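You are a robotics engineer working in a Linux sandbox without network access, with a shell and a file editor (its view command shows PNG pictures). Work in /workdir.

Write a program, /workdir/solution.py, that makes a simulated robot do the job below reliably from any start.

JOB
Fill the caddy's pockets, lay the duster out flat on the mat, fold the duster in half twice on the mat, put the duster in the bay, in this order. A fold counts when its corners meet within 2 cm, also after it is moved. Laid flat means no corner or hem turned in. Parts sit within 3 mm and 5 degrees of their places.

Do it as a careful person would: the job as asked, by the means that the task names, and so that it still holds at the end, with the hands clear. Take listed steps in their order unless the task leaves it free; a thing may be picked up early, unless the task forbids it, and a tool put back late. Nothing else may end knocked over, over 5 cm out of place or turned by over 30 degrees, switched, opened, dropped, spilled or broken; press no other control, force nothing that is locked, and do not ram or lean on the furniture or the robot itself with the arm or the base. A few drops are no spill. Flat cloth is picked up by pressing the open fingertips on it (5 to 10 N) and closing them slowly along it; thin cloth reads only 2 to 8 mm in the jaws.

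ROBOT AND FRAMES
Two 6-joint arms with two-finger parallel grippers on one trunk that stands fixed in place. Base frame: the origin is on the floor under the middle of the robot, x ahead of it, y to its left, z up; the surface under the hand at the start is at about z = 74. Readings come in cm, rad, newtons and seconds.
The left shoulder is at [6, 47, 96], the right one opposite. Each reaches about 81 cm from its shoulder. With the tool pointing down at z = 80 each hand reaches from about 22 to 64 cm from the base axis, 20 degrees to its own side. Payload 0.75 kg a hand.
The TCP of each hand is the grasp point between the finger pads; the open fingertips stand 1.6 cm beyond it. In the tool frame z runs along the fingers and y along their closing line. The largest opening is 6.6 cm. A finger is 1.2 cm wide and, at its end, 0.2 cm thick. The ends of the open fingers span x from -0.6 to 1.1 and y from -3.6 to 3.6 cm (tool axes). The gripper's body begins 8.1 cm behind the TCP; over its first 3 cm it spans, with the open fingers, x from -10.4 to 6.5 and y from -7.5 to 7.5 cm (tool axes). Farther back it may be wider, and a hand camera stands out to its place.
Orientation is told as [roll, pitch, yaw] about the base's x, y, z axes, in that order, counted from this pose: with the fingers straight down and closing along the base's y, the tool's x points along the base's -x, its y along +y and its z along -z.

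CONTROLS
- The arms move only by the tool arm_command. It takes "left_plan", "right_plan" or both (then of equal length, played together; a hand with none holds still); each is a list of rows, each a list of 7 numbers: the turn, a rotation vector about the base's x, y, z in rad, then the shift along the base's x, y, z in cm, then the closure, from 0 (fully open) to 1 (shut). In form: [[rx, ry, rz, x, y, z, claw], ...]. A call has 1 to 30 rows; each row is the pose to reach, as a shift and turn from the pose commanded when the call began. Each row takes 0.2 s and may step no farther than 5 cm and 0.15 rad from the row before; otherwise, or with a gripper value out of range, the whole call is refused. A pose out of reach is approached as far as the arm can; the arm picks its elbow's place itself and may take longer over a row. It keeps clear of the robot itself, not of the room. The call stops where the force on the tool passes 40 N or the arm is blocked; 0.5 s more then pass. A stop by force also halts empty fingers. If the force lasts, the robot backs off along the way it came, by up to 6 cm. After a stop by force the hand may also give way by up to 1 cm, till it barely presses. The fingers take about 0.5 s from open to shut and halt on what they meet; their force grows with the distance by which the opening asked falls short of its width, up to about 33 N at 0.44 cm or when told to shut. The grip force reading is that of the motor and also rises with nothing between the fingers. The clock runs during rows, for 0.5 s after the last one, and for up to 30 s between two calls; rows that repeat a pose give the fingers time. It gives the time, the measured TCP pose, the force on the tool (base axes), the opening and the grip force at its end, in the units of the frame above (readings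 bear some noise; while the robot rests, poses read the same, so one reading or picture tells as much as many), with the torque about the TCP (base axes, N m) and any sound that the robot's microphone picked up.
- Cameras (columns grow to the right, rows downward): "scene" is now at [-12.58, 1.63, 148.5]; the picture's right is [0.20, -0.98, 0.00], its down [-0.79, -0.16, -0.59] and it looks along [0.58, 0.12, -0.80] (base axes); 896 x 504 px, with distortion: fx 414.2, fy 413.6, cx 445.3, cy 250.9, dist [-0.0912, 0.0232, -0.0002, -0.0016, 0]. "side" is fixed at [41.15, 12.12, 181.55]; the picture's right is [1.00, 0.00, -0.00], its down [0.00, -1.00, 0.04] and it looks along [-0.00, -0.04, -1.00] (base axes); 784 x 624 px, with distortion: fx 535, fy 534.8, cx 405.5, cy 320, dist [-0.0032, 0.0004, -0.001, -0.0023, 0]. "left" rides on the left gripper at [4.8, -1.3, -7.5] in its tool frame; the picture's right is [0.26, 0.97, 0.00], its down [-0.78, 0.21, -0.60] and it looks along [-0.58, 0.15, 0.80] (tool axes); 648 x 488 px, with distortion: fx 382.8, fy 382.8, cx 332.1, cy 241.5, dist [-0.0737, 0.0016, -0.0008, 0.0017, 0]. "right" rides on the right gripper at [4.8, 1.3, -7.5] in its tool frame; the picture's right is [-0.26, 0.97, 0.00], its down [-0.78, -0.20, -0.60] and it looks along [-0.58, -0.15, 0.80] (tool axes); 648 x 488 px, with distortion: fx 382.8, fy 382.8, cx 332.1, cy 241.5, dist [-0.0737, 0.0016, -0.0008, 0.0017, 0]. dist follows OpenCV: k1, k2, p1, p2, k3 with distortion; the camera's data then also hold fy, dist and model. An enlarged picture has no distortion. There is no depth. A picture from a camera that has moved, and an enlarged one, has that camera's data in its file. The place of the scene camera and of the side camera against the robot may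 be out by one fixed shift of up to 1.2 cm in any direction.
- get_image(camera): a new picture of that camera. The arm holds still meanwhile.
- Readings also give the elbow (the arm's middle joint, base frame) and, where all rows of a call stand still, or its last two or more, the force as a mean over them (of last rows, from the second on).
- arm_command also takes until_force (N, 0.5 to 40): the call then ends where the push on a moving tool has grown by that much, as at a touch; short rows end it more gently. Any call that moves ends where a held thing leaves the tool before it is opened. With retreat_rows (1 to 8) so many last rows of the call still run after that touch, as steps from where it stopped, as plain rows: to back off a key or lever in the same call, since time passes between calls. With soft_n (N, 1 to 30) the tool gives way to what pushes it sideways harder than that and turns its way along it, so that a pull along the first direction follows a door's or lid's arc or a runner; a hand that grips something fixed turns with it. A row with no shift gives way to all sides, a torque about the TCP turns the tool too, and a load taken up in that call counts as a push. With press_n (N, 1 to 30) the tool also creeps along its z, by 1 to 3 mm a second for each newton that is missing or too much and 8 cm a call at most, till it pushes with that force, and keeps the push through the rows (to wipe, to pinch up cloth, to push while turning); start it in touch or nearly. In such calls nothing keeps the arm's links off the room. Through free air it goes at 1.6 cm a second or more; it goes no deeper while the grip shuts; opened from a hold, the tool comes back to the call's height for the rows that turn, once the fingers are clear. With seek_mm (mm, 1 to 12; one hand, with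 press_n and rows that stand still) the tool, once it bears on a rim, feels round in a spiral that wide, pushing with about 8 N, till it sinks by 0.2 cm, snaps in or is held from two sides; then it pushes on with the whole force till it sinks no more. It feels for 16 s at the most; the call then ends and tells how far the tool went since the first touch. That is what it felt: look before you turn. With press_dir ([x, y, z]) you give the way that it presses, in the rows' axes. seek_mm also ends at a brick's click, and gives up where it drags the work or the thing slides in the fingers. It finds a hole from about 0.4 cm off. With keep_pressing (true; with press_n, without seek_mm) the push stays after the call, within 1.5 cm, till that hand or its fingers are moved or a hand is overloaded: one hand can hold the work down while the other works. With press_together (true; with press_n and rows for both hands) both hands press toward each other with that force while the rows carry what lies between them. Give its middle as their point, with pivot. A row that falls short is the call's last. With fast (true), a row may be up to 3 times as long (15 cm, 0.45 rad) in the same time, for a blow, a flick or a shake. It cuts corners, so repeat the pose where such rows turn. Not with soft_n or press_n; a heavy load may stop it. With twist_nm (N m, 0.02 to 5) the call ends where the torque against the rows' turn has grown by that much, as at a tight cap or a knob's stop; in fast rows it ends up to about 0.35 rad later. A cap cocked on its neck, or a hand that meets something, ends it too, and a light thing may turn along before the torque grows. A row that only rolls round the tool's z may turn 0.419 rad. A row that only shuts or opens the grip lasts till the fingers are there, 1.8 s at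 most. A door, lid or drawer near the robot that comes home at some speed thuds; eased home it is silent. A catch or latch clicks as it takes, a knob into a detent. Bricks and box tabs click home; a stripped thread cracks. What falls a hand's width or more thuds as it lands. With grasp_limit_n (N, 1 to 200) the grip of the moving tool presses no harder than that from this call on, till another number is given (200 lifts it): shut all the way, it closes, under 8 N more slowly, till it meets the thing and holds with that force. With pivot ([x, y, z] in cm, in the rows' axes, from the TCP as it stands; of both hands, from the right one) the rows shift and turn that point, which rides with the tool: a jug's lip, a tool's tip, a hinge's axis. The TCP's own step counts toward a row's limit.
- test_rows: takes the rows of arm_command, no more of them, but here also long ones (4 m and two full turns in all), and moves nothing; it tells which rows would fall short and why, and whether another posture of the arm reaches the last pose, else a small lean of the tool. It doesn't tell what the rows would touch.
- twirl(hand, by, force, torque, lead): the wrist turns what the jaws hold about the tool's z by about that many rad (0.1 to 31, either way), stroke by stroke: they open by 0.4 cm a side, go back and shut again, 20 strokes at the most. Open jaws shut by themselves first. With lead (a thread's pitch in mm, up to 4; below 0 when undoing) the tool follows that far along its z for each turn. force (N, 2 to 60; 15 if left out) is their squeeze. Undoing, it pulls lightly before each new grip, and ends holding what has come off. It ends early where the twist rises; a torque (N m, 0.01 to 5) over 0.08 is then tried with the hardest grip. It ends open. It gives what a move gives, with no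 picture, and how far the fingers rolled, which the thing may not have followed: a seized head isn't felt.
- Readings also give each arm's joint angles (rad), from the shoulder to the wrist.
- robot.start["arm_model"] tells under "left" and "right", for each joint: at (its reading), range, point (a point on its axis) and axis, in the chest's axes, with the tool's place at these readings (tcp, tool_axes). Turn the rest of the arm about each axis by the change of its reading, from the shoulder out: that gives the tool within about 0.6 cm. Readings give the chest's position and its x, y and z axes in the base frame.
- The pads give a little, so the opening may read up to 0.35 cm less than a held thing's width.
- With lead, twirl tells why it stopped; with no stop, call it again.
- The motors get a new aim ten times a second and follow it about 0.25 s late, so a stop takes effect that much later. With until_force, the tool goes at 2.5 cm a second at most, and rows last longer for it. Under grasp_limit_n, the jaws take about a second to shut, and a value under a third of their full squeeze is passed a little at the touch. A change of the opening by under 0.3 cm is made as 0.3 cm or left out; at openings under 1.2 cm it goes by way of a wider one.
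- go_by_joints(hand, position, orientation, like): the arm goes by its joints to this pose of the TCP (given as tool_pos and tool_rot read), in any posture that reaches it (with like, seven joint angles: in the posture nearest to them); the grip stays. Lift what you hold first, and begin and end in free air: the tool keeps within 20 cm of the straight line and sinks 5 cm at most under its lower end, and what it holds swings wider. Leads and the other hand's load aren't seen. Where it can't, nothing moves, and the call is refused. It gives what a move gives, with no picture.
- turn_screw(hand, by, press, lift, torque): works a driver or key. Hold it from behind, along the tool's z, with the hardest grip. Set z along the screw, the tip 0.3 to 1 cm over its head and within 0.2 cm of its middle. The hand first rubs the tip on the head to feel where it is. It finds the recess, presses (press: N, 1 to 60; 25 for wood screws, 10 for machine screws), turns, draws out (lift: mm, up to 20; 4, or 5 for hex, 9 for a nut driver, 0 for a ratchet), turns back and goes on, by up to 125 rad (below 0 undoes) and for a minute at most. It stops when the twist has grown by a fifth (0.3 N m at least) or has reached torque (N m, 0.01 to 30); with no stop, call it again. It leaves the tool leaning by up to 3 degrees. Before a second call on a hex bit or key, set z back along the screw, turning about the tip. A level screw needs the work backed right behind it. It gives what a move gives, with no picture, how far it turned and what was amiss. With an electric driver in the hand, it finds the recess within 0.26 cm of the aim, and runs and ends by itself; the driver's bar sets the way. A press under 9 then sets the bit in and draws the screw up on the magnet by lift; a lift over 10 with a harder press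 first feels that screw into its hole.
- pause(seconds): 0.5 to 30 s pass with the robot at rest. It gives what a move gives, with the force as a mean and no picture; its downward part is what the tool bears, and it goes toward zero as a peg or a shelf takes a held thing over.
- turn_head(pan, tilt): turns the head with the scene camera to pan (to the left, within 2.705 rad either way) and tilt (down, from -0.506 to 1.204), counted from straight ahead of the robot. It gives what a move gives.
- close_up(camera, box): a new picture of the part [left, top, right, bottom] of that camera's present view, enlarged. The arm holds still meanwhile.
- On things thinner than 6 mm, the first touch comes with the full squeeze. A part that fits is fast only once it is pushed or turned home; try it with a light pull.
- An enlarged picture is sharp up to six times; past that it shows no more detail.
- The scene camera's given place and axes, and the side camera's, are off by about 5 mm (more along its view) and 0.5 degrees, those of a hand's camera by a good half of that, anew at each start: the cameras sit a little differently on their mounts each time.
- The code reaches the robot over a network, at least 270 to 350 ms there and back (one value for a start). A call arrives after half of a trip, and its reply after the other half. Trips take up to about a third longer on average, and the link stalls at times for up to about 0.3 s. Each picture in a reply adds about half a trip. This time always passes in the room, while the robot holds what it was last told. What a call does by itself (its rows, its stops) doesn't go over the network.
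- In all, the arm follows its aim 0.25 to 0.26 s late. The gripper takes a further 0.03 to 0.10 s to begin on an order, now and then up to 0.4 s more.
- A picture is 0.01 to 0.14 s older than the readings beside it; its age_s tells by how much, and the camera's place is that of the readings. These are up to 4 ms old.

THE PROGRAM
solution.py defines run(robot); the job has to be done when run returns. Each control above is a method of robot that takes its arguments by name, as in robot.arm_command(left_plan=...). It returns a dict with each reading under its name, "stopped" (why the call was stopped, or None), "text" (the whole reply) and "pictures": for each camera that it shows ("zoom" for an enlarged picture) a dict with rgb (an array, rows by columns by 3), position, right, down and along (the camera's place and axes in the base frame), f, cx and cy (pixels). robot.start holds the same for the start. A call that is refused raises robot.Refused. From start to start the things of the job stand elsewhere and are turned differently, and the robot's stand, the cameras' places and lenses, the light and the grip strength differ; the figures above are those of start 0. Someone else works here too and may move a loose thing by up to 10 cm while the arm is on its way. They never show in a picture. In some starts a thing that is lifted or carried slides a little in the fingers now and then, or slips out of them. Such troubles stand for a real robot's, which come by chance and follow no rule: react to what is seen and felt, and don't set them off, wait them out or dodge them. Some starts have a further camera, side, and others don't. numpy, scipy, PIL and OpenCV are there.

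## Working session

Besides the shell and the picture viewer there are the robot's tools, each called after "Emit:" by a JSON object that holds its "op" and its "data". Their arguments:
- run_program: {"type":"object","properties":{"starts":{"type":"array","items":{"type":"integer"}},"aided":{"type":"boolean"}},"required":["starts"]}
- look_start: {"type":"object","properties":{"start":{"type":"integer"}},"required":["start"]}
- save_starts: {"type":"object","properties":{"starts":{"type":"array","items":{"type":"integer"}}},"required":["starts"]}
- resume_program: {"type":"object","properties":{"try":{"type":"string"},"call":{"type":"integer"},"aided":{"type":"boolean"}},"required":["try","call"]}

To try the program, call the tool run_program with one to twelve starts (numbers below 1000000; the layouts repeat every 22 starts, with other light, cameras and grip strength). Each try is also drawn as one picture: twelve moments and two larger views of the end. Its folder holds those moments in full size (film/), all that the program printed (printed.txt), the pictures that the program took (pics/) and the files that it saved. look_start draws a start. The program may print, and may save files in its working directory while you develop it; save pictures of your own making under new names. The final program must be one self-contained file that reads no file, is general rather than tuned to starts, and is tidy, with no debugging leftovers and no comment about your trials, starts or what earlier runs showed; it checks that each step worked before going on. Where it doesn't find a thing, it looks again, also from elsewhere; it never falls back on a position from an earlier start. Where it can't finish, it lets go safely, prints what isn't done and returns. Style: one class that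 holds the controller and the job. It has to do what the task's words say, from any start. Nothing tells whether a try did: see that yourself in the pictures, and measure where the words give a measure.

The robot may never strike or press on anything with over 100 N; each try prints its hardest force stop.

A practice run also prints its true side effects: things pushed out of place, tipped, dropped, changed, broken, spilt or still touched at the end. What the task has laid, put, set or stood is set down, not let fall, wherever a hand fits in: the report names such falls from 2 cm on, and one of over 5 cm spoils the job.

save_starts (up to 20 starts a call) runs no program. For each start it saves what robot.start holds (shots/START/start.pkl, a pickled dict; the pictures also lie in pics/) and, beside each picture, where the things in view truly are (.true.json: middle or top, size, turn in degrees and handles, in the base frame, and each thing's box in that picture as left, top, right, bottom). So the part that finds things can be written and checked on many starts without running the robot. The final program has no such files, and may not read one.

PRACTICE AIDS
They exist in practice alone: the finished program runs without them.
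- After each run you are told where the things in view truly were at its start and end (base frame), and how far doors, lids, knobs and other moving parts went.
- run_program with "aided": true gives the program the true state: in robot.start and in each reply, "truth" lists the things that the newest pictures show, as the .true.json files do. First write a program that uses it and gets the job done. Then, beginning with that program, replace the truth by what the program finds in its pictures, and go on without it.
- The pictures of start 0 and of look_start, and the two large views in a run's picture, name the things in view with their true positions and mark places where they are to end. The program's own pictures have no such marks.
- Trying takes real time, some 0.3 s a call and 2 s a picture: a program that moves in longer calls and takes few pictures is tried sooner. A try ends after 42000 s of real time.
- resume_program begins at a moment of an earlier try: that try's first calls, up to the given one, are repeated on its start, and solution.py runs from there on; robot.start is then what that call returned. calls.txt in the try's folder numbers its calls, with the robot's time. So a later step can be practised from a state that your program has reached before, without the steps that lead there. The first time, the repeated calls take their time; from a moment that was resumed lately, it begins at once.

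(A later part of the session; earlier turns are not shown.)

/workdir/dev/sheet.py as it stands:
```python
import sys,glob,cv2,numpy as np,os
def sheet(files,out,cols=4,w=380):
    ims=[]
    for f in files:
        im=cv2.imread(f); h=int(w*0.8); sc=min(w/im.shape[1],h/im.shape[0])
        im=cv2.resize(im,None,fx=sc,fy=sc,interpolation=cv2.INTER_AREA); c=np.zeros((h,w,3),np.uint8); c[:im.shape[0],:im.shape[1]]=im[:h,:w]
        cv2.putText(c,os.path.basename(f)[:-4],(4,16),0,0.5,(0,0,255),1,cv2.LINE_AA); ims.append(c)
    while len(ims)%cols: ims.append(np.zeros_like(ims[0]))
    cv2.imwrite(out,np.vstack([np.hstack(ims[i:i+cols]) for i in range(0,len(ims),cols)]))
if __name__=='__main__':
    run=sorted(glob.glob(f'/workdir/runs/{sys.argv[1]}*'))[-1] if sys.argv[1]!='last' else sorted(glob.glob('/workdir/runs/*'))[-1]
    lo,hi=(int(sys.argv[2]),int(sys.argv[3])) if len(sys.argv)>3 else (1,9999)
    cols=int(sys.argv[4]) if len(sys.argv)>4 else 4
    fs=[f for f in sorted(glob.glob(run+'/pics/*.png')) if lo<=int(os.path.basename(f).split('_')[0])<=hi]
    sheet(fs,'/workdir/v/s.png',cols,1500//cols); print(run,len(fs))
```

```bash
cd /workdir; head -12 runs/006_start9/log.txt | cut -c1-120;  python3 dev/sheet.py 006_start9 4 26 4
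```

```text
[5] t=7.7 real=12 pose r: p=[ 50.24 -15.95  92.37] e=[-0.37 -0.12 -0.25] F=[-6.6, -4.7, -0.4] o=6.59 g=0.1 
[7] t=10.7 real=16 pose r: p=[ 30.64 -30.94 100.04] e=[ 0.19  0.11 -0.02] F=[4.5, 2.7, 0.6] o=6.59 g=0.0 
[9] t=13.8 real=21 pose r: p=[ 32.44 -13.48 100.25] e=[-0.08 -0.33 -0.28] F=[-2.2, -4.0, -1.1] o=6.59 g=0.0 
[11] t=17.5 real=26 pose r: p=[ 38.   -16.35  90.7 ] e=[-0.25 -0.25 -0.05] F=[-3.0, -2.7, 0.4] o=6.59 g=0.1 
[13] t=20.1 real=30 pose r: p=[31.52 -8.49 92.49] e=[-0.34 -0.43 -1.4 ] F=[0.2, 1.1, -2.3] o=6.59 g=0.0 
[15] t=23.9 real=35 pose r: p=[ 30.28 -13.52  90.45] e=[-0.03 -0.07 -0.53] F=[3.0, 3.5, -2.2] o=6.59 g=0.1 
[17] t=26.4 real=39 pose r: p=[41.65 -7.96 94.64] e=[ 0.25 -0.11 -0.04] F=[-6.1, -5.9, -1.9] o=6.59 g=0.1 
[19] t=30.2 real=44 pose r: p=[ 49.98 -18.87  91.15] e=[ 0.01  0.02 -0.88] F=[4.9, 2.6, -0.3] o=6.59 g=0.1 
[21] t=33.1 real=48 pose r: p=[31.13 -7.71 88.25] e=[-0.41 -0.42 -1.06] F=[4.4, 6.4, -0.8] o=6.59 g=0.2 
[23] t=35.6 real=52 pose r: p=[35.83 -4.29 88.17] e=[-0.1  -0.45 -1.2 ] F=[3.8, 4.2, 0.1] o=6.59 g=0.1 
[25] t=38.0 real=56 pose r: p=[32.   -8.78 91.91] e=[ 0.03 -0.22 -0.84] F=[1.8, 4.3, -1.3] o=6.59 g=0.0 
[27] t=41.5 real=61 pose r: p=[ 36.38 -16.12  94.98] e=[ 0.07  0.3  -0.82] F=[3.0, 3.1, -0.2] o=6.59 g=0.1 
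/workdir/runs/006_start9 10
```

View /workdir/v/s.png

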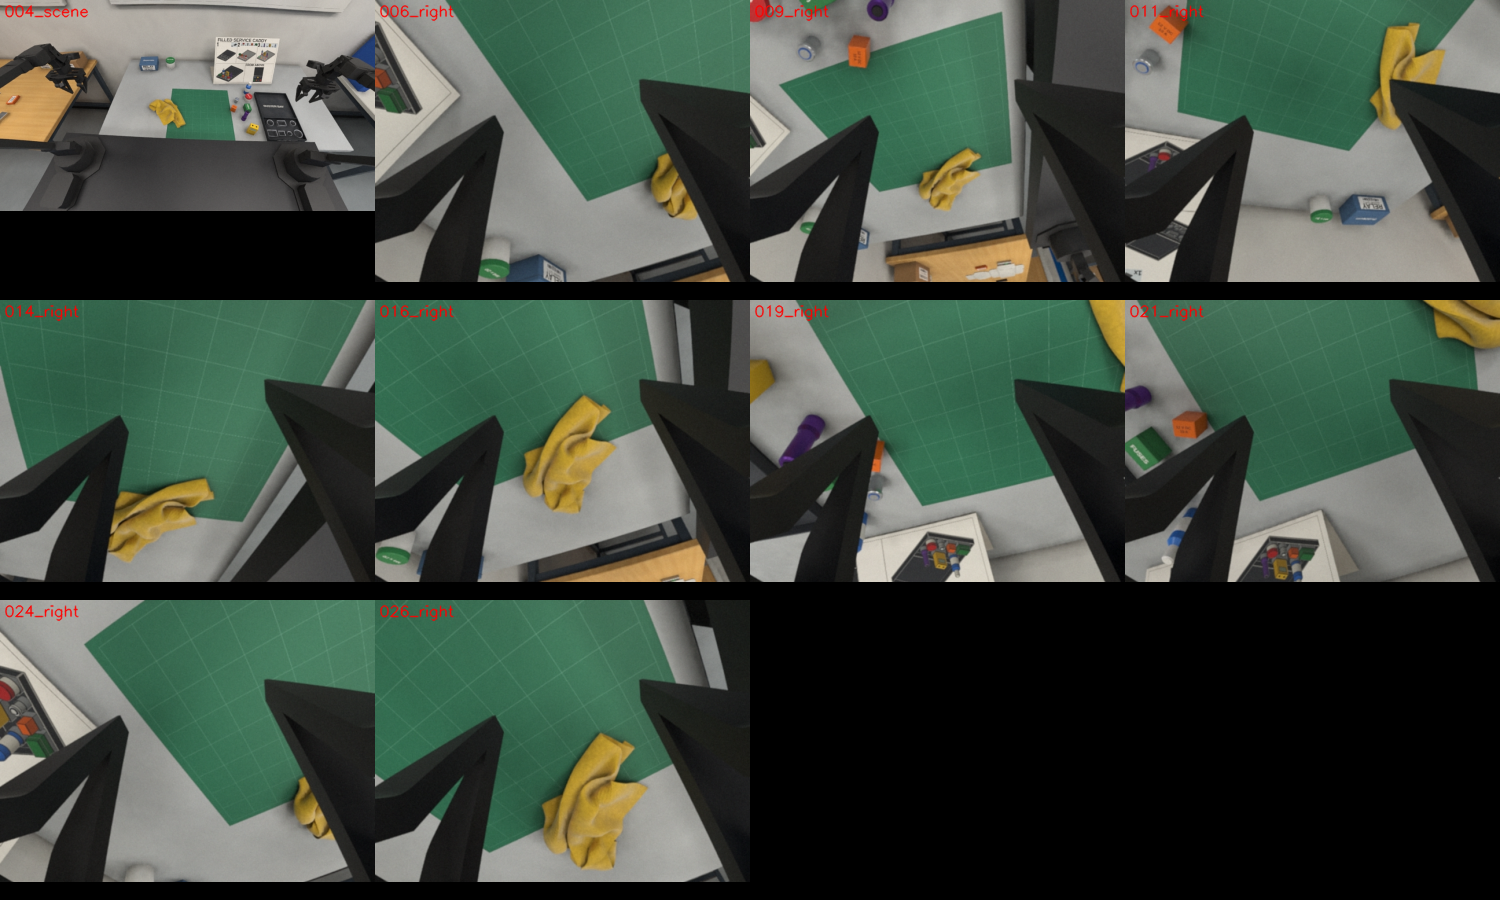

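```bash
cd /workdir; cat > dev/vis0.py <<'E'
import numpy as np, cv2, pickle, glob, json
from scipy.spatial.transform import Rotation as Rot
from scipy.optimize import least_squares, minimize
from scipy import ndimage as ndi
np.set_printoptions(precision=2, suppress=True, linewidth=200)
def rv(v): return cv2.Rodrigues(np.asarray(v,float))[0]
def lg(R): return Rot.from_matrix(R).as_rotvec()
class View:
    def __init__(s,P):
        s.rgb=P.get('rgb'); u,_,vt=np.linalg.svd(np.stack([P['right'],P['down'],P['along']],1)); s.R=u@vt; s.C=np.array(P['position'],float)
        s.f=np.array([P['f'],P.get('fy',P['f'])]); s.c=np.array([P['cx'],P['cy']]); s.dist=np.array(P.get('dist',np.zeros(5)),float)
    def moved(s,w,t,about=None):
        import copy; v=copy.copy(s); Q=rv(w); a=s.C if about is None else about
        v.R=Q@s.R; v.C=a+Q@(s.C-a)+t; return v
    def project(s,X):
        d=(np.asarray(X,float)-s.C)@s.R; z=np.maximum(d[...,2],1e-3); x=d[...,0]/z; y=d[...,1]/z
        k1,k2,p1,p2,k3=s.dist; r2=np.minimum(x*x+y*y,2.5); g=1+k1*r2+k2*r2*r2+k3*r2**3
        return np.stack([x*g+2*p1*x*y+p2*(r2+2*x*x),y*g+p1*(r2+2*y*y)+2*p2*x*y],-1)*s.f+s.c
    def rays(s,px):
        px=np.asarray(px,float); K=np.array([[s.f[0],0,s.c[0]],[0,s.f[1],s.c[1]],[0,0,1]])
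        n=cv2.undistortPoints(px.reshape(-1,1,2),K,s.dist).reshape(px.shape)
        return np.concatenate([n,np.ones(px.shape[:-1]+(1,))],-1)@s.R.T
    def on_plane(s,px,z):
        d=s.rays(px); return s.C+d*((z-s.C[2])/d[...,2])[...,None]
def sample(img,px):
    px=np.asarray(px,np.float32); sh=px.shape[:-1]; q=px.reshape(-1,2); n=len(q); pad=(-n)%1000
    q=np.concatenate([q,np.zeros((pad,2),np.float32)]).reshape(-1,1000,2)
    o=cv2.remap(img,q[...,0],q[...,1],cv2.INTER_LINEAR,borderMode=cv2.BORDER_CONSTANT,borderValue=(np.nan,)*4)
    return o.reshape((-1,)+img.shape[2:])[:n].reshape(sh+img.shape[2:])
def load(run):
    run=sorted(glob.glob(f'/workdir/runs/{run}*'))[0]
    log=pickle.load(open(run+'/log.pkl','rb')); fs=[f for f in sorted(glob.glob(run+'/pics/*.png')) if not f.split('/')[-1].startswith('000')]
    for e,f in zip(log,fs): e['pic']['rgb']=cv2.imread(f)[:,:,::-1].copy(); e['view']=View(e['pic']); e['file']=f
    return log
def green(rgb):
    f=cv2.GaussianBlur(rgb.astype(np.float32),(0,0),0.7)+6; return (f[...,1]-f[...,0])/(f[...,1]+f[...,0])
E
cat > dev/t1.py <<'E'
from vis0 import *
for run in ['006_start9','006_start14','006_start16']:
    log=load(run); e=log[0]; v=e['view']; m=np.array(e['truth']['mat']['top'])
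    g=green(v.rgb); mask=(g>0.15).astype(np.uint8); 
    # outer edges
    t=np.linspace(-17.5,17.5,60); X=[];N=[]
    for n in ([1,0],[-1,0],[0,1],[0,-1]):
        n=np.array(n); X+=[np.r_[m[:2]+18.5*n+a*np.array([-n[1],n[0]]),74] for a in t]; N+=[np.r_[n,0]]*len(t)
    X=np.array(X);N=np.array(N)
    for reach in (40,6,3):
        p=v.project(X); n=v.project(X+N*.1)-p; n/=np.linalg.norm(n,axis=1)[:,None]
        s=np.arange(-reach,reach+.1,.5); prof=sample(v.rgb[...,0].astype(np.float32),p[:,None]+s[None,:,None]*n[:,None])
        pg=sample(g,p[:,None]+s[None,:,None]*n[:,None])
        dd=np.nan_to_num(np.gradient(prof,axis=1))*(np.nan_to_num(pg[:,:1])>.15)*(np.abs(np.nan_to_num(pg[:,-1:]))<.08); k=dd.argmax(1); ok=dd.max(1)>5
        w=np.clip(dd,0,None)*(np.abs(s[None]-s[k][:,None])<=2); q=p+((w*s).sum(1)/(w.sum(1)+1e-9))[:,None]*n
        r=least_squares(lambda a:np.r_[((v.moved(a[:3],a[3:]).project(X)-q)*n).sum(1)[ok],a[:3]*10],np.zeros(6),loss='cauchy',f_scale=reach/4)
        v=v.moved(r.x[:3],r.x[3:])
    print(run,ok.sum(),np.median(abs(r.fun)),v.C-e['view'].C,np.degrees(lg(v.R@e['view'].R.T)))
    a=np.arange(-19,19,.02); G=np.stack(np.meshgrid(a,a[::5],indexing='ij'),-1)
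    for ax in(0,1):
        im=sample(v.rgb[...,0].astype(np.float32),v.project(np.concatenate([m[:2]+(G if ax==0 else G[...,::-1]),np.full(G.shape[:2]+(1,),74.)],-1)))
        pr=np.nanmedian(im,axis=1); pr=ndi.gaussian_filter1d(pr,3)-ndi.gaussian_filter1d(pr,12)
        pk=[a[i] for i in range(1,len(a)-1) if pr[i]>pr[i-1] and pr[i]>=pr[i+1] and pr[i]>3 and abs(a[i])<18.2]; print(np.array(pk))
E
cd dev; python3 t1.py
```

```text
006_start9 193 0.05088825243046973 [ 0.86  0.08 -0.86] [0.19 0.14 0.12]
[-17.38 -13.04  -8.68  -4.34  -0.02   4.36   8.7   13.06  17.4 ]
[-17.38 -13.06  -8.68  -4.36  -0.02   4.36   8.68  13.06  17.38]
006_start14 228 0.04069390329011754 [-0.1   0.53 -0.73] [0.17 0.27 0.14]
[-17.38 -13.06  -8.68  -4.34  -0.02   4.36   8.7   13.06  17.4 ]
[-17.4  -13.06  -8.68  -4.36  -0.02   4.36   8.68  13.06  17.4 ]
006_start16 205 0.0440800452899449 [-0.78 -0.21 -0.1 ] [-0.47  0.11  0.05]
[-17.4  -13.06  -8.7   -4.36  -0.02   4.34   8.68  13.06  17.4 ]
[-17.4  -13.06  -8.68  -4.36  -0.02   4.36   8.7   13.06  17.4 ]
```

```bash
cd /workdir; cat >> dev/vis0.py <<'E'
def mat_model():
    t=np.arange(-17.2,17.3,0.62); X=[];N=[]
    for k in range(-4,5):
        for a in t:
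            if abs((a/4.35+.5)%1-.5)>.08: X+=[[k*4.35,a,0],[a,k*4.35,0]]; N+=[[1,0,0],[0,1,0]]
    n=len(X)
    for d in ([1,0],[-1,0],[0,1],[0,-1]):
        for a in t: X.append([18.5*d[0]-a*d[1],18.5*d[1]+a*d[0],0]); N.append([d[0],d[1],0])
    return np.array(X,float),np.array(N,float),np.arange(len(X))<n
def fit_mat(v,m,tcp,coarse=True):
    g=green(v.rgb); lum=v.rgb.astype(np.float32).mean(2); red=cv2.GaussianBlur(v.rgb[...,0].astype(np.float32),(0,0),0.7)
    ism=(g>0.17)&(lum>30); 
    if coarse:
        mx=v.rgb.max(2).astype(float); mn=v.rgb.min(2).astype(float)
        ist=((mx-mn)<0.18*mx)&(lum>100)
        yy,xx=np.mgrid[4:g.shape[0]:8,4:g.shape[1]:8]; lab=ism[yy,xx]*1.-ist[yy,xx]; k=lab!=0; d=v.rays(np.stack([xx[k],yy[k]],-1))@v.R; lab=lab[k]
        def res(a,soft):
            u=v.moved(a[:3],a[3:],tcp); D=d@u.R.T; t=(m[2]-u.C[2])/np.minimum(D[:,2],-.05); P=u.C[:2]+D[:,:2]*t[:,None]-m[:2]
            sd=(18.5-np.abs(P).max(1))*lab
            return np.r_[np.minimum(sd,0)/soft,a[:3]/.05,a[3:]/.5]
        a=np.zeros(6)
        for soft in(2,.7,.3): a=least_squares(res,a,args=(soft,),loss='cauchy').x
        v=v.moved(a[:3],a[3:],tcp)
    X,N,ridge=mat_model(); X=X+m
    matf=ism.astype(np.float32)
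    for reach in (14,7,3,2.5):
        p=v.project(X); vis=(p>3).all(1)&(p<np.array(g.shape[::-1])-4).all(1)&((X-v.C)@v.R[:,2]>3)
        x,nn,rd,p=X[vis],N[vis],ridge[vis],p[vis]
        t=v.project(x+np.cross([0,0,1],nn)*.1)-p; n=np.stack([t[:,1],-t[:,0]],1); n/=np.linalg.norm(n,axis=1)[:,None]; n*=np.sign(((v.project(x+nn*.1)-p)*n).sum(1))[:,None]; t/=np.linalg.norm(t,axis=1)[:,None]
        s=np.arange(-reach-3,reach+3.1,.5); pts=p[:,None]+s[None,:,None]*n[:,None]
        prof=np.mean([sample(red,pts+k*t[:,None]) for k in(-2,-1,0,1,2)],0); mm=sample(matf,pts)
        R=np.minimum(prof[:,6:-6]-prof[:,:-12],prof[:,6:-6]-prof[:,12:])*(mm[:,:-12]>.9)*(mm[:,12:]>.9)
        R=np.where(R>0,prof[:,6:-6]-(prof[:,:-12]+prof[:,12:])/2,0)
        S=(prof[:,8:-4]-prof[:,4:-8])*(mm[:,:-12]>.9)*(mm[:,12:]<.1)/4
        sc=np.nan_to_num(np.where(rd[:,None],R,S)); k=sc.argmax(1); ok=(sc.max(1)>4)&(k>0)&(k<sc.shape[1]-1); k=np.clip(k,1,sc.shape[1]-2); i=np.arange(len(k))
        a_,b_,c_=sc[i,k-1],sc[i,k],sc[i,k+1]; off=s[6:-6][k]+.25*(a_-c_)/np.minimum(a_-2*b_+c_,-1e-6)
        q=(p+off[:,None]*n)[ok]; x=x[ok]; n=n[ok]
        r=least_squares(lambda a:np.r_[((v.moved(a[:3],a[3:],tcp).project(x)-q)*n).sum(1),a[:3]*3,a[3:]*.1],np.zeros(6),loss='cauchy',f_scale=reach/6)
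        v=v.moved(r.x[:3],r.x[3:],tcp)
    return v,int((abs(r.fun[:-6])<.6).sum()),len(p),float(np.median(abs(r.fun)))
E
cat > dev/t2.py <<'E'
from vis0 import *
R0=np.diag([-1.,1,-1]); out={}
for run in ['006_start9','006_start14','006_start16']:
    log=load(run); out[run]=[]
    for e in log:
        if e['tag']!='cal': continue
        h=e['cam']; m=np.array(e['truth']['mat']['top']); tcp=np.array(e['read'][h+'_tool_pos']); T=Rot.from_euler('xyz',e['read'][h+'_tool_rot']).as_matrix()@R0
        v0=e['view']; v,n,tot,med=fit_mat(v0,m,tcp); Q=v.R@v0.R.T; dt=v.C+Q@(tcp-v0.C)-tcp
        q=np.array(e['read'][h+'_joint angles'])
        if run.endswith('t9'): print(h[0],n,tot,'%.2f'%med,'dp',dt,'w(tool)',np.degrees(T.T@lg(Q)),'q',q[[0,1,3,4,5,6]])
        out[run].append(dict(h=h,q=q,tcp=tcp,T=T,Q=Q,dt=dt,n=n,tot=tot,med=med,cmd=e['cmd'][h],F=e['read'][h+'_wrist_force'],C0=v0.C,R0=v0.R))
pickle.dump(out,open('cal.pkl','wb'))
E
cd dev; time python3 t2.py
```

```text
r 3 352 0.01 dp [  9.43  -3.46 -13.64] w(tool) [ 24.18 -40.73 -19.99] q [ 0.62  0.77  0.84 -0.03  1.59 -0.74]
r 629 1088 0.13 dp [-0.22  0.46  0.33] w(tool) [-1.16 -5.28 -0.04] q [ 0.51 -0.22  2.01  0.1   1.31 -1.07]
r 542 781 0.13 dp [-0.54  0.19  0.36] w(tool) [-5.07 -0.63  0.7 ] q [ 0.92  0.11  1.64 -0.04  1.19  0.23]
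r 572 898 0.12 dp [-0.35  0.18  0.12] w(tool) [-0.41 -5.46  0.28] q [ 0.81  0.41  1.53 -0.1   1.26 -1.22]
r 128 291 0.10 dp [ 16.36  20.71 -21.9 ] w(tool) [-71.07  38.22 -29.91] q [ 0.97  0.39  1.49  0.04  1.23 -0.47]
r 529 735 0.11 dp [-0.64  0.33  0.18] w(tool) [-3.75  3.3   1.21] q [ 1.    0.26  1.77 -0.14  1.06  1.07]
r 20 404 0.11 dp [ 12.77   1.63 -25.73] w(tool) [-44.64  37.65 -56.13] q [0.8  0.74 0.83 0.1  1.66 0.94]
r 482 689 0.12 dp [-0.25  0.06  0.09] w(tool) [-3.37 -4.66 -1.14] q [ 0.59  0.74  0.94 -0.06  1.57 -0.7 ]
r 436 742 0.14 dp [-0.53  0.3   0.4 ] w(tool) [-4.9  -3.07 -0.15] q [ 1.01  0.55  1.37 -0.02  1.34 -0.25]
r 303 458 0.12 dp [0.08 0.2  0.73] w(tool) [-1.93 -4.62  1.25] q [ 0.89  0.54  1.41  0.21  1.02 -0.79]
r 386 535 0.13 dp [-0.28  0.27  0.52] w(tool) [-1.33 -5.39  0.2 ] q [ 0.95  0.42  1.46  0.06  1.26 -1.01]
r 590 830 0.13 dp [-0.43  0.3   0.32] w(tool) [-5.16 -1.65  0.39] q [0.79 0.27 1.58 0.   1.25 0.  ]Traceback (most recent call last):
  File "/workdir/dev/t2.py", line 8, in <module>
    v0=e['view']; v,n,tot,med=fit_mat(v0,m,tcp); Q=v.R@v0.R.T; dt=v.C+Q@(tcp-v0.C)-tcp
                              ~~~~~~~^^^^^^^^^^
  File "/workdir/dev/vis0.py", line 67, in fit_mat
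    prof=np.mean([sample(red,pts+k*t[:,None]) for k in(-2,-1,0,1,2)],0); mm=sample(matf,pts)
                  ~~~~~~^^^^^^^^^^^^^^^^^^^^^
  File "/workdir/dev/vis0.py", line 28, in sample
    o=cv2.remap(img,q[...,0],q[...,1],cv2.INTER_LINEAR,borderMode=cv2.BORDER_CONSTANT,borderValue=(np.nan,)*4)
cv2.error: OpenCV(4.12.0) /io/opencv/modules/imgproc/src/imgwarp.cpp:1703: error: (-215:Assertion failed) !_map1.empty() in function 'remap'


real	0m3.259s
user	0m5.735s
sys	0m0.116s
```

```bash
cd /workdir/dev; python3 - <<'E'
s=open('vis0.py').read()
s=s.replace("return np.r_[np.minimum(sd,0)/soft,a[:3]/.05,a[3:]/.5]","return np.r_[np.sqrt(np.log1p((np.minimum(sd,0)/soft)**2)),a[:3]/.03,a[3:]/.15]")
s=s.replace("a=least_squares(res,a,args=(soft,),loss='cauchy').x","a=least_squares(res,a,args=(soft,)).x")
s=s.replace("for soft in(2,.7,.3)","for soft in(1,.3)")
s=s.replace("ism=(g>0.17)&(lum>30); ","ism=(g>0.17)&(lum>30)&(v.rgb[...,1]>v.rgb[...,2]*1.05)")
s=s.replace("x,nn,rd,p=X[vis]","if vis.sum()<20: return v,0,0,9\n        x,nn,rd,p=X[vis]")
open('vis0.py','w').write(s)
E
time python3 t2.py
```

```text
r 451 644 0.10 dp [-0.24  0.04  0.17] w(tool) [-3.08 -4.8  -1.18] q [ 0.62  0.77  0.84 -0.03  1.59 -0.74]
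r 629 1088 0.13 dp [-0.22  0.46  0.33] w(tool) [-1.16 -5.28 -0.04] q [ 0.51 -0.22  2.01  0.1   1.31 -1.07]
r 542 781 0.13 dp [-0.54  0.19  0.36] w(tool) [-5.07 -0.63  0.7 ] q [ 0.92  0.11  1.64 -0.04  1.19  0.23]
r 572 898 0.12 dp [-0.35  0.18  0.12] w(tool) [-0.41 -5.46  0.28] q [ 0.81  0.41  1.53 -0.1   1.26 -1.22]
r 414 678 0.13 dp [-0.39  0.27  0.51] w(tool) [-3.79 -3.91  0.42] q [ 0.97  0.39  1.49  0.04  1.23 -0.47]
r 529 735 0.11 dp [-0.64  0.33  0.18] w(tool) [-3.75  3.3   1.21] q [ 1.    0.26  1.77 -0.14  1.06  1.07]
r 532 698 0.13 dp [-0.37  0.33  0.52] w(tool) [-4.72  3.41 -1.62] q [0.8  0.74 0.83 0.1  1.66 0.94]
r 482 689 0.12 dp [-0.25  0.06  0.09] w(tool) [-3.37 -4.66 -1.14] q [ 0.59  0.74  0.94 -0.06  1.57 -0.7 ]
r 436 742 0.14 dp [-0.53  0.3   0.4 ] w(tool) [-4.9  -3.07 -0.15] q [ 1.01  0.55  1.37 -0.02  1.34 -0.25]
r 303 458 0.12 dp [0.08 0.2  0.73] w(tool) [-1.93 -4.62  1.25] q [ 0.89  0.54  1.41  0.21  1.02 -0.79]
r 386 535 0.13 dp [-0.28  0.27  0.52] w(tool) [-1.33 -5.39  0.2 ] q [ 0.95  0.42  1.46  0.06  1.26 -1.01]
r 590 830 0.13 dp [-0.43  0.3   0.32] w(tool) [-5.16 -1.65  0.39] q [0.79 0.27 1.58 0.   1.25 0.  ]
r 440 586 0.12 dp [-0.47  0.35  0.28] w(tool) [-5.14  1.97 -0.05] q [ 0.74  0.32  1.46 -0.02  1.34  0.66]
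r 395 511 0.10 dp [-0.26  0.8   0.53] w(tool) [-4.78  3.09  0.35] q [0.72 0.24 1.91 0.23 1.17 0.89]
r 508 794 0.13 dp [-0.54  0.43  0.37] w(tool) [-5.52  1.61 -0.86] q [0.75 0.26 1.46 0.04 1.49 0.59]
r 393 581 0.11 dp [-0.53  0.35  0.15] w(tool) [-4.37  1.96  1.48] q [ 0.82  0.15  1.92 -0.1   1.    0.76]
r 308 459 0.14 dp [-0.32  0.25  0.11] w(tool) [-4.49  0.57  1.7 ] q [ 0.67  0.2   1.85 -0.08  0.95  0.46]
r 550 964 0.14 dp [-0.12  0.22  0.27] w(tool) [ 0.04 -5.41  0.13] q [ 0.6   0.36  1.51  0.05  1.28 -1.3 ]
r 602 815 0.12 dp [-0.53  0.22  0.45] w(tool) [-5.78 -0.37 -0.77] q [0.97 0.55 1.12 0.   1.49 0.26]
r 388 571 0.13 dp [0.01 0.24 0.73] w(tool) [-1.35 -5.03  0.73] q [ 0.8   0.36  1.52  0.23  1.13 -0.95]
r 420 526 0.11 dp [-0.75  0.17 -0.16] w(tool) [-2.81  3.85  1.3 ] q [ 1.01  0.1   1.85 -0.34  1.08  1.24]
r 507 620 0.12 dp [-0.32  0.5   0.58] w(tool) [-3.61  4.5  -1.39] q [0.67 0.36 1.27 0.17 1.59 1.22]
r 250 495 0.14 dp [ 0.17 -0.11  0.21] w(tool) [-2.24 -2.25  2.77] q [ 0.38 -0.07  2.24  0.14  0.6  -0.3 ]
r 404 513 0.11 dp [-0.44  0.52  0.32] w(tool) [-4.43  3.39 -0.45] q [0.71 0.26 1.5  0.02 1.42 0.94]
r 653 1020 0.12 dp [-0.62  0.37  0.32] w(tool) [-5.67 -1.67 -0.86] q [0.88 0.31 1.51 0.01 1.48 0.01]
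r 612 1062 0.12 dp [-0.34  0.35  0.2 ] w(tool) [-2.75 -4.64  0.4 ] q [ 0.65  0.1   1.84  0.01  1.23 -0.75]
l 510 831 0.10 dp [0.06 0.33 0.21] w(tool) [ 0.81  1.34 -2.29] q [0.98 0.52 1.38 0.02 1.25 0.38]
l 586 1063 0.10 dp [0.11 0.09 0.18] w(tool) [ 1.08 -0.91 -2.29] q [ 0.64  0.6   1.27  0.15  1.24 -1.13]
l 383 608 0.09 dp [0.15 0.16 0.21] w(tool) [ 1.05 -0.6  -2.38] q [ 0.56  0.79  0.98  0.32  1.17 -0.95]
l 569 707 0.10 dp [0.3  0.45 0.08] w(tool) [ 0.33  1.18 -2.89] q [ 1.1   0.45  1.5  -0.17  0.79  0.42]
l 459 960 0.10 dp [0.07 0.27 0.13] w(tool) [ 1.11  0.58 -2.57] q [ 0.74  0.08  1.86  0.07  1.03 -0.21]
l 511 977 0.11 dp [0.16 0.08 0.25] w(tool) [ 0.93 -0.82 -2.29] q [ 0.24  0.16  1.58  0.41  1.23 -1.16]
l 458 926 0.09 dp [0.14 0.34 0.13] w(tool) [ 0.73  0.97 -2.83] q [ 0.95  0.23  1.85 -0.01  0.83  0.12]
l 393 1084 0.10 dp [ 0.23 -0.1   0.34] w(tool) [ 0.47 -1.17 -2.25] q [-0.01 -0.34  2.2   0.6   1.23 -1.49]
l 616 986 0.11 dp [0.21 0.01 0.35] w(tool) [ 0.54 -1.24 -2.29] q [ 0.32  0.09  1.78  0.58  1.19 -1.47]
l 497 1088 0.10 dp [0.06 0.15 0.12] w(tool) [ 0.95 -1.1  -1.59] q [ 0.4   0.65  0.74  0.08  1.78 -1.29]
l 439 1088 0.10 dp [0.1  0.02 0.19] w(tool) [ 1.02 -0.66 -2.56] q [ 0.45 -0.19  2.12  0.3   1.07 -1.04]
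l 470 1029 0.10 dp [0.05 0.01 0.2 ] w(tool) [ 0.78 -1.35 -2.22] q [ 0.68  0.03  1.83  0.15  1.3  -1.4 ]
l 481 830 0.11 dp [0.08 0.27 0.28] w(tool) [ 1.55  0.62 -1.66] q [ 0.96  0.74  1.04 -0.03  1.67 -0.15]
l 524 694 0.11 dp [0.11 0.2  0.27] w(tool) [ 1.24 -0.95 -1.94] q [ 0.98  0.74  0.88  0.1   1.5  -1.01]
l 500 782 0.10 dp [0.04 0.41 0.28] w(tool) [-0.03  1.78 -1.92] q [1.06 0.7  0.96 0.03 1.52 0.98]
l 598 889 0.10 dp [0.08 0.39 0.14] w(tool) [ 0.89  1.21 -2.28] q [ 0.95  0.16  1.53 -0.04  1.28  0.28]
l 548 990 0.11 dp [0.11 0.21 0.16] w(tool) [ 1.48 -0.33 -1.79] q [ 0.66  0.65  0.93 -0.01  1.63 -0.73]
l 778 1088 0.10 dp [0.08 0.26 0.2 ] w(tool) [ 1.53 -0.24 -1.71] q [ 0.91  0.41  1.2  -0.05  1.68 -0.62]
l 753 1069 0.10 dp [0.12 0.3  0.24] w(tool) [ 1.54 -0.1  -1.81] q [ 1.03  0.41  1.21  0.    1.6  -0.51]
l 766 1064 0.10 dp [0.1  0.32 0.24] w(tool) [ 1.54  0.14 -1.62] q [ 0.99  0.53  1.   -0.02  1.74 -0.39]
l 449 725 0.10 dp [0.15 0.15 0.21] w(tool) [ 1.11 -0.44 -2.46] q [ 0.54  0.56  1.28  0.27  1.1  -0.87]
l 313 650 0.11 dp [0.03 0.34 0.01] w(tool) [ 0.53  1.32 -2.52] q [ 0.86  0.07  1.74 -0.09  1.14  0.46]
l 526 835 0.10 dp [0.11 0.24 0.16] w(tool) [ 1.4  -0.05 -2.21] q [ 0.73  0.62  1.16  0.07  1.31 -0.55]
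l 568 988 0.11 dp [0.14 0.2  0.17] w(tool) [ 1.08  0.14 -2.72] q [ 0.72  0.05  1.9   0.21  0.89 -0.53]
l 591 1088 0.11 dp [0.07 0.09 0.14] w(tool) [ 1.12 -1.05 -1.99] q [ 0.58  0.3   1.39  0.03  1.48 -1.18]
l 347 1088 0.08 dp [ 0.23 -0.06  0.33] w(tool) [ 0.36 -1.27 -2.27] q [-0.02  0.04  1.89  0.55  1.23 -1.62]
real	0m13.527s
user	0m25.281s
sys	0m0.092s
```

```bash
cd /workdir/dev; cat > t3.py <<'E'
from vis0 import *
out=pickle.load(open('cal.pkl','rb'))
def chain(M,q):
    R=np.eye(3); t=np.zeros(3); P=[];A=[]
    for i in (0,1,3,4,5,6):
        p=R@M['point'][i]+t; a=R@np.array(M['axis'][i]); a/=np.linalg.norm(a); P.append(p+[0,0,96]); A.append(a)
        Q=rv(a*(q[i]-M['at'][i])); R=Q@R; t=Q@(t-p)+p
    return np.array(P),np.array(A),R@M['tcp']+t+[0,0,96],R@np.array(M['tool_axes']).T
for run in out:
    st=pickle.load(open(f'../runs/{run}/start.pkl','rb'))
    for h in('right','left'):
        M=st['arm_model'][h]; D=[e for e in out[run] if e['h']==h and e['n']>200 and e['n']>.3*e['tot']]
        for e in D: e['P'],e['A'],e['fk'],e['fR']=chain(M,e['q'])
        print(run,h,len(D),'fk err',np.abs([e['fk']-e['tcp'] for e in D]).max())
        def pred(a,e,mode):
            P,A=e['P'],e['A']; d=a[:6].copy()
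            if mode>=1:
                lever=lambda i,X: np.cross(X-P[i],[0,0,-1])@A[i]/30
                tc=e['tcp']-8*e['T'][:,2]
                d[1]+=a[12]*(lever(1,P[2])+lever(1,P[4])+lever(1,tc))/3; d[2]+=a[13]*(lever(2,P[4])+lever(2,tc))/2; d[3]+=a[14]*lever(3,tc); d[4]+=a[15]*lever(4,tc)
            R=np.eye(3); t=np.zeros(3)
            for i in range(5,-1,-1):
                Q=rv(A[i]*d[i]); R=Q@R; t=Q@(t-P[i])+P[i]
            dt=R@e['tcp']+t-e['tcp']+R@e['T']@a[6:9]
            if mode>=2: dt=dt+a[16:19]
            return R@e['T']@rv(a[9:12])@e['T'].T,dt
        for mode in(0,1,2):
            def res(a):
                r=[]
                for e in D:
                    Q,dt=pred(a,e,mode); r.append(np.r_[(dt-e['dt'])*10,np.degrees(lg(Q@e['Q'].T))*3])
                return np.r_[np.ravel(r),a[9:12]*50,a[6:9]*.3,a[12:]*.1]
            r=least_squares(res,np.zeros(19),loss='soft_l1'); f=r.fun[:6*len(D)].reshape(-1,6)
            print('  mode',mode,'rms mm',f[:,:3].std(0),'deg',f[:,3:].std(0)/3,'off',np.degrees(r.x[:6]),'mount',r.x[6:9],np.degrees(r.x[9:12]),'g',np.degrees(r.x[12:16]) if mode else '',r.x[16:] if mode>1 else '')
E
python3 t3.py
```

```text
006_start9 right 26 fk err 0.09099365435076834
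  mode 0 rms mm [0.78 0.86 1.07] deg [0.11 0.12 0.12] off [-1.66 -1.01  0.68  5.33 -0.99 -3.02] mount [0.19 0.04 0.19] [-0.2 -0.1 -0. ] g  
  mode 1 rms mm [0.78 0.82 0.85] deg [0.11 0.16 0.12] off [-1.69 -1.58  0.89  5.35 -0.87 -3.04] mount [0.18 0.04 0.29] [-0.19 -0.08  0.01] g [ 0.41 -0.26  1.73 -0.06] 
  mode 2 rms mm [0.35 0.46 0.87] deg [0.11 0.08 0.12] off [-1.55 -0.23  0.03  5.33 -0.65 -2.88] mount [ 0.15  0.04 -0.03] [-0.19 -0.02  0.02] g [-0.05 -0.55 -0.32 -0.31] [-0.29 -0.37 -0.27]
006_start9 left 26 fk err 0.114337395931841
  mode 0 rms mm [0.37 0.42 0.51] deg [0.09 0.04 0.06] off [-0.62  0.01 -0.34  1.38  1.03  1.32] mount [0.01 0.22 0.01] [-0.07  0.08 -0.  ] g  
  mode 1 rms mm [0.36 0.44 0.47] deg [0.09 0.04 0.04] off [-0.63  0.23 -0.58  1.4   1.02  1.29] mount [ 0.    0.21 -0.03] [-0.1   0.07 -0.  ] g [-0.15  0.25 -0.2  -0.43] 
  mode 2 rms mm [0.24 0.26 0.44] deg [0.05 0.03 0.03] off [-0.43 -0.06 -0.29  1.46  0.88  1.45] mount [0.01 0.12 0.03] [-0.17 -0.   -0.01] g [-0.03  0.32  0.77 -0.21] [0.29 0.08 0.12]
006_start14 right 26 fk err 0.08483152207928413
  mode 0 rms mm [0.6  0.95 0.44] deg [0.06 0.11 0.05] off [ 1.19 -0.24  0.59 -2.02 -1.78  1.98] mount [ 0.21  0.3  -0.19] [ 0.19 -0.01  0.01] g  
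  mode 1 rms mm [0.53 0.91 0.23] deg [0.1  0.08 0.03] off [ 1.19 -0.7   0.8  -1.93 -1.65  1.98] mount [ 0.19  0.27 -0.1 ] [ 0.22 -0.04  0.02] g [ 0.28 -0.21  1.54 -0.35] 
  mode 2 rms mm [0.18 0.12 0.17] deg [0.03 0.05 0.02] off [ 0.69 -0.04  0.22 -2.1  -1.55  1.55] mount [ 0.2   0.17 -0.2 ] [ 0.06 -0.02  0.  ] g [ 0.06 -0.19 -0.12 -0.13] [-0.56  0.18 -0.07]
006_start14 left 25 fk err 0.06968927384695434
  mode 0 rms mm [0.31 0.36 0.45] deg [0.08 0.06 0.04] off [-0.84  0.2  -0.27  1.84  0.71 -1.58] mount [ 0.57 -0.35 -0.76] [-0.15  0.15  0.04] g  
  mode 1 rms mm [0.32 0.3  0.42] deg [0.06 0.04 0.04] off [-0.83  0.27 -0.7   1.8   0.58 -1.58] mount [ 0.58 -0.36 -0.82] [-0.13  0.18  0.03] g [-0.04  0.53 -1.51 -0.33] 
  mode 2 rms mm [0.19 0.17 0.42] deg [0.05 0.04 0.03] off [-0.65  0.08 -0.44  1.83  0.58 -1.44] mount [ 0.57 -0.39 -0.86] [-0.15  0.18  0.01] g [ 0.02  0.36 -1.31 -0.44] [ 0.15  0.1  -0.08]
006_start16 right 26 fk err 0.07228435676623945
  mode 0 rms mm [0.51 1.05 0.92] deg [0.08 0.06 0.03] off [ 0.12 -0.69  1.03  0.87 -1.7  -1.76] mount [ 0.16 -0.01  0.1 ] [ 0.46 -0.03  0.02] g  
  mode 1 rms mm [0.42 1.04 0.34] deg [0.12 0.1  0.03] off [ 0.1  -1.5   1.19  0.89 -1.53 -1.79] mount [ 0.15 -0.01  0.24] [0.48 0.   0.02] g [ 0.58 -0.24  1.28 -0.05] 
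  mode 2 rms mm [0.18 0.17 0.13] deg [0.06 0.03 0.02] off [-0.27  0.28 -0.16  0.87 -1.45 -2.12] mount [ 0.12 -0.03  0.06] [0.44 0.05 0.  ] g [-0.04 -0.09 -0.5  -0.23] [-0.62 -0.19  0.03]
006_start16 left 25 fk err 0.07763651105461733
  mode 0 rms mm [0.97 0.63 1.35] deg [0.15 0.17 0.08] off [ 1.33  0.71 -0.4  -3.86  0.38  3.1 ] mount [ 0.13 -0.   -0.11] [-0.46 -0.07 -0.  ] g  
  mode 1 rms mm [1.01 0.55 1.32] deg [0.12 0.18 0.08] off [ 1.33  0.8   0.98 -3.92  0.29  3.09] mount [ 0.15 -0.02 -0.15] [-0.42 -0.02 -0.01] g [-0.05 -1.38 -1.29 -0.08] 
  mode 2 rms mm [0.63 0.49 1.38] deg [0.13 0.13 0.07] off [ 1.1   0.33  1.84 -3.93  0.45  2.89] mount [ 0.26  0.05 -0.23] [-0.41 -0.06  0.  ] g [ 0.15 -2.14 -1.16 -0.45] [-0.07 -0.34 -0.2 ]
```

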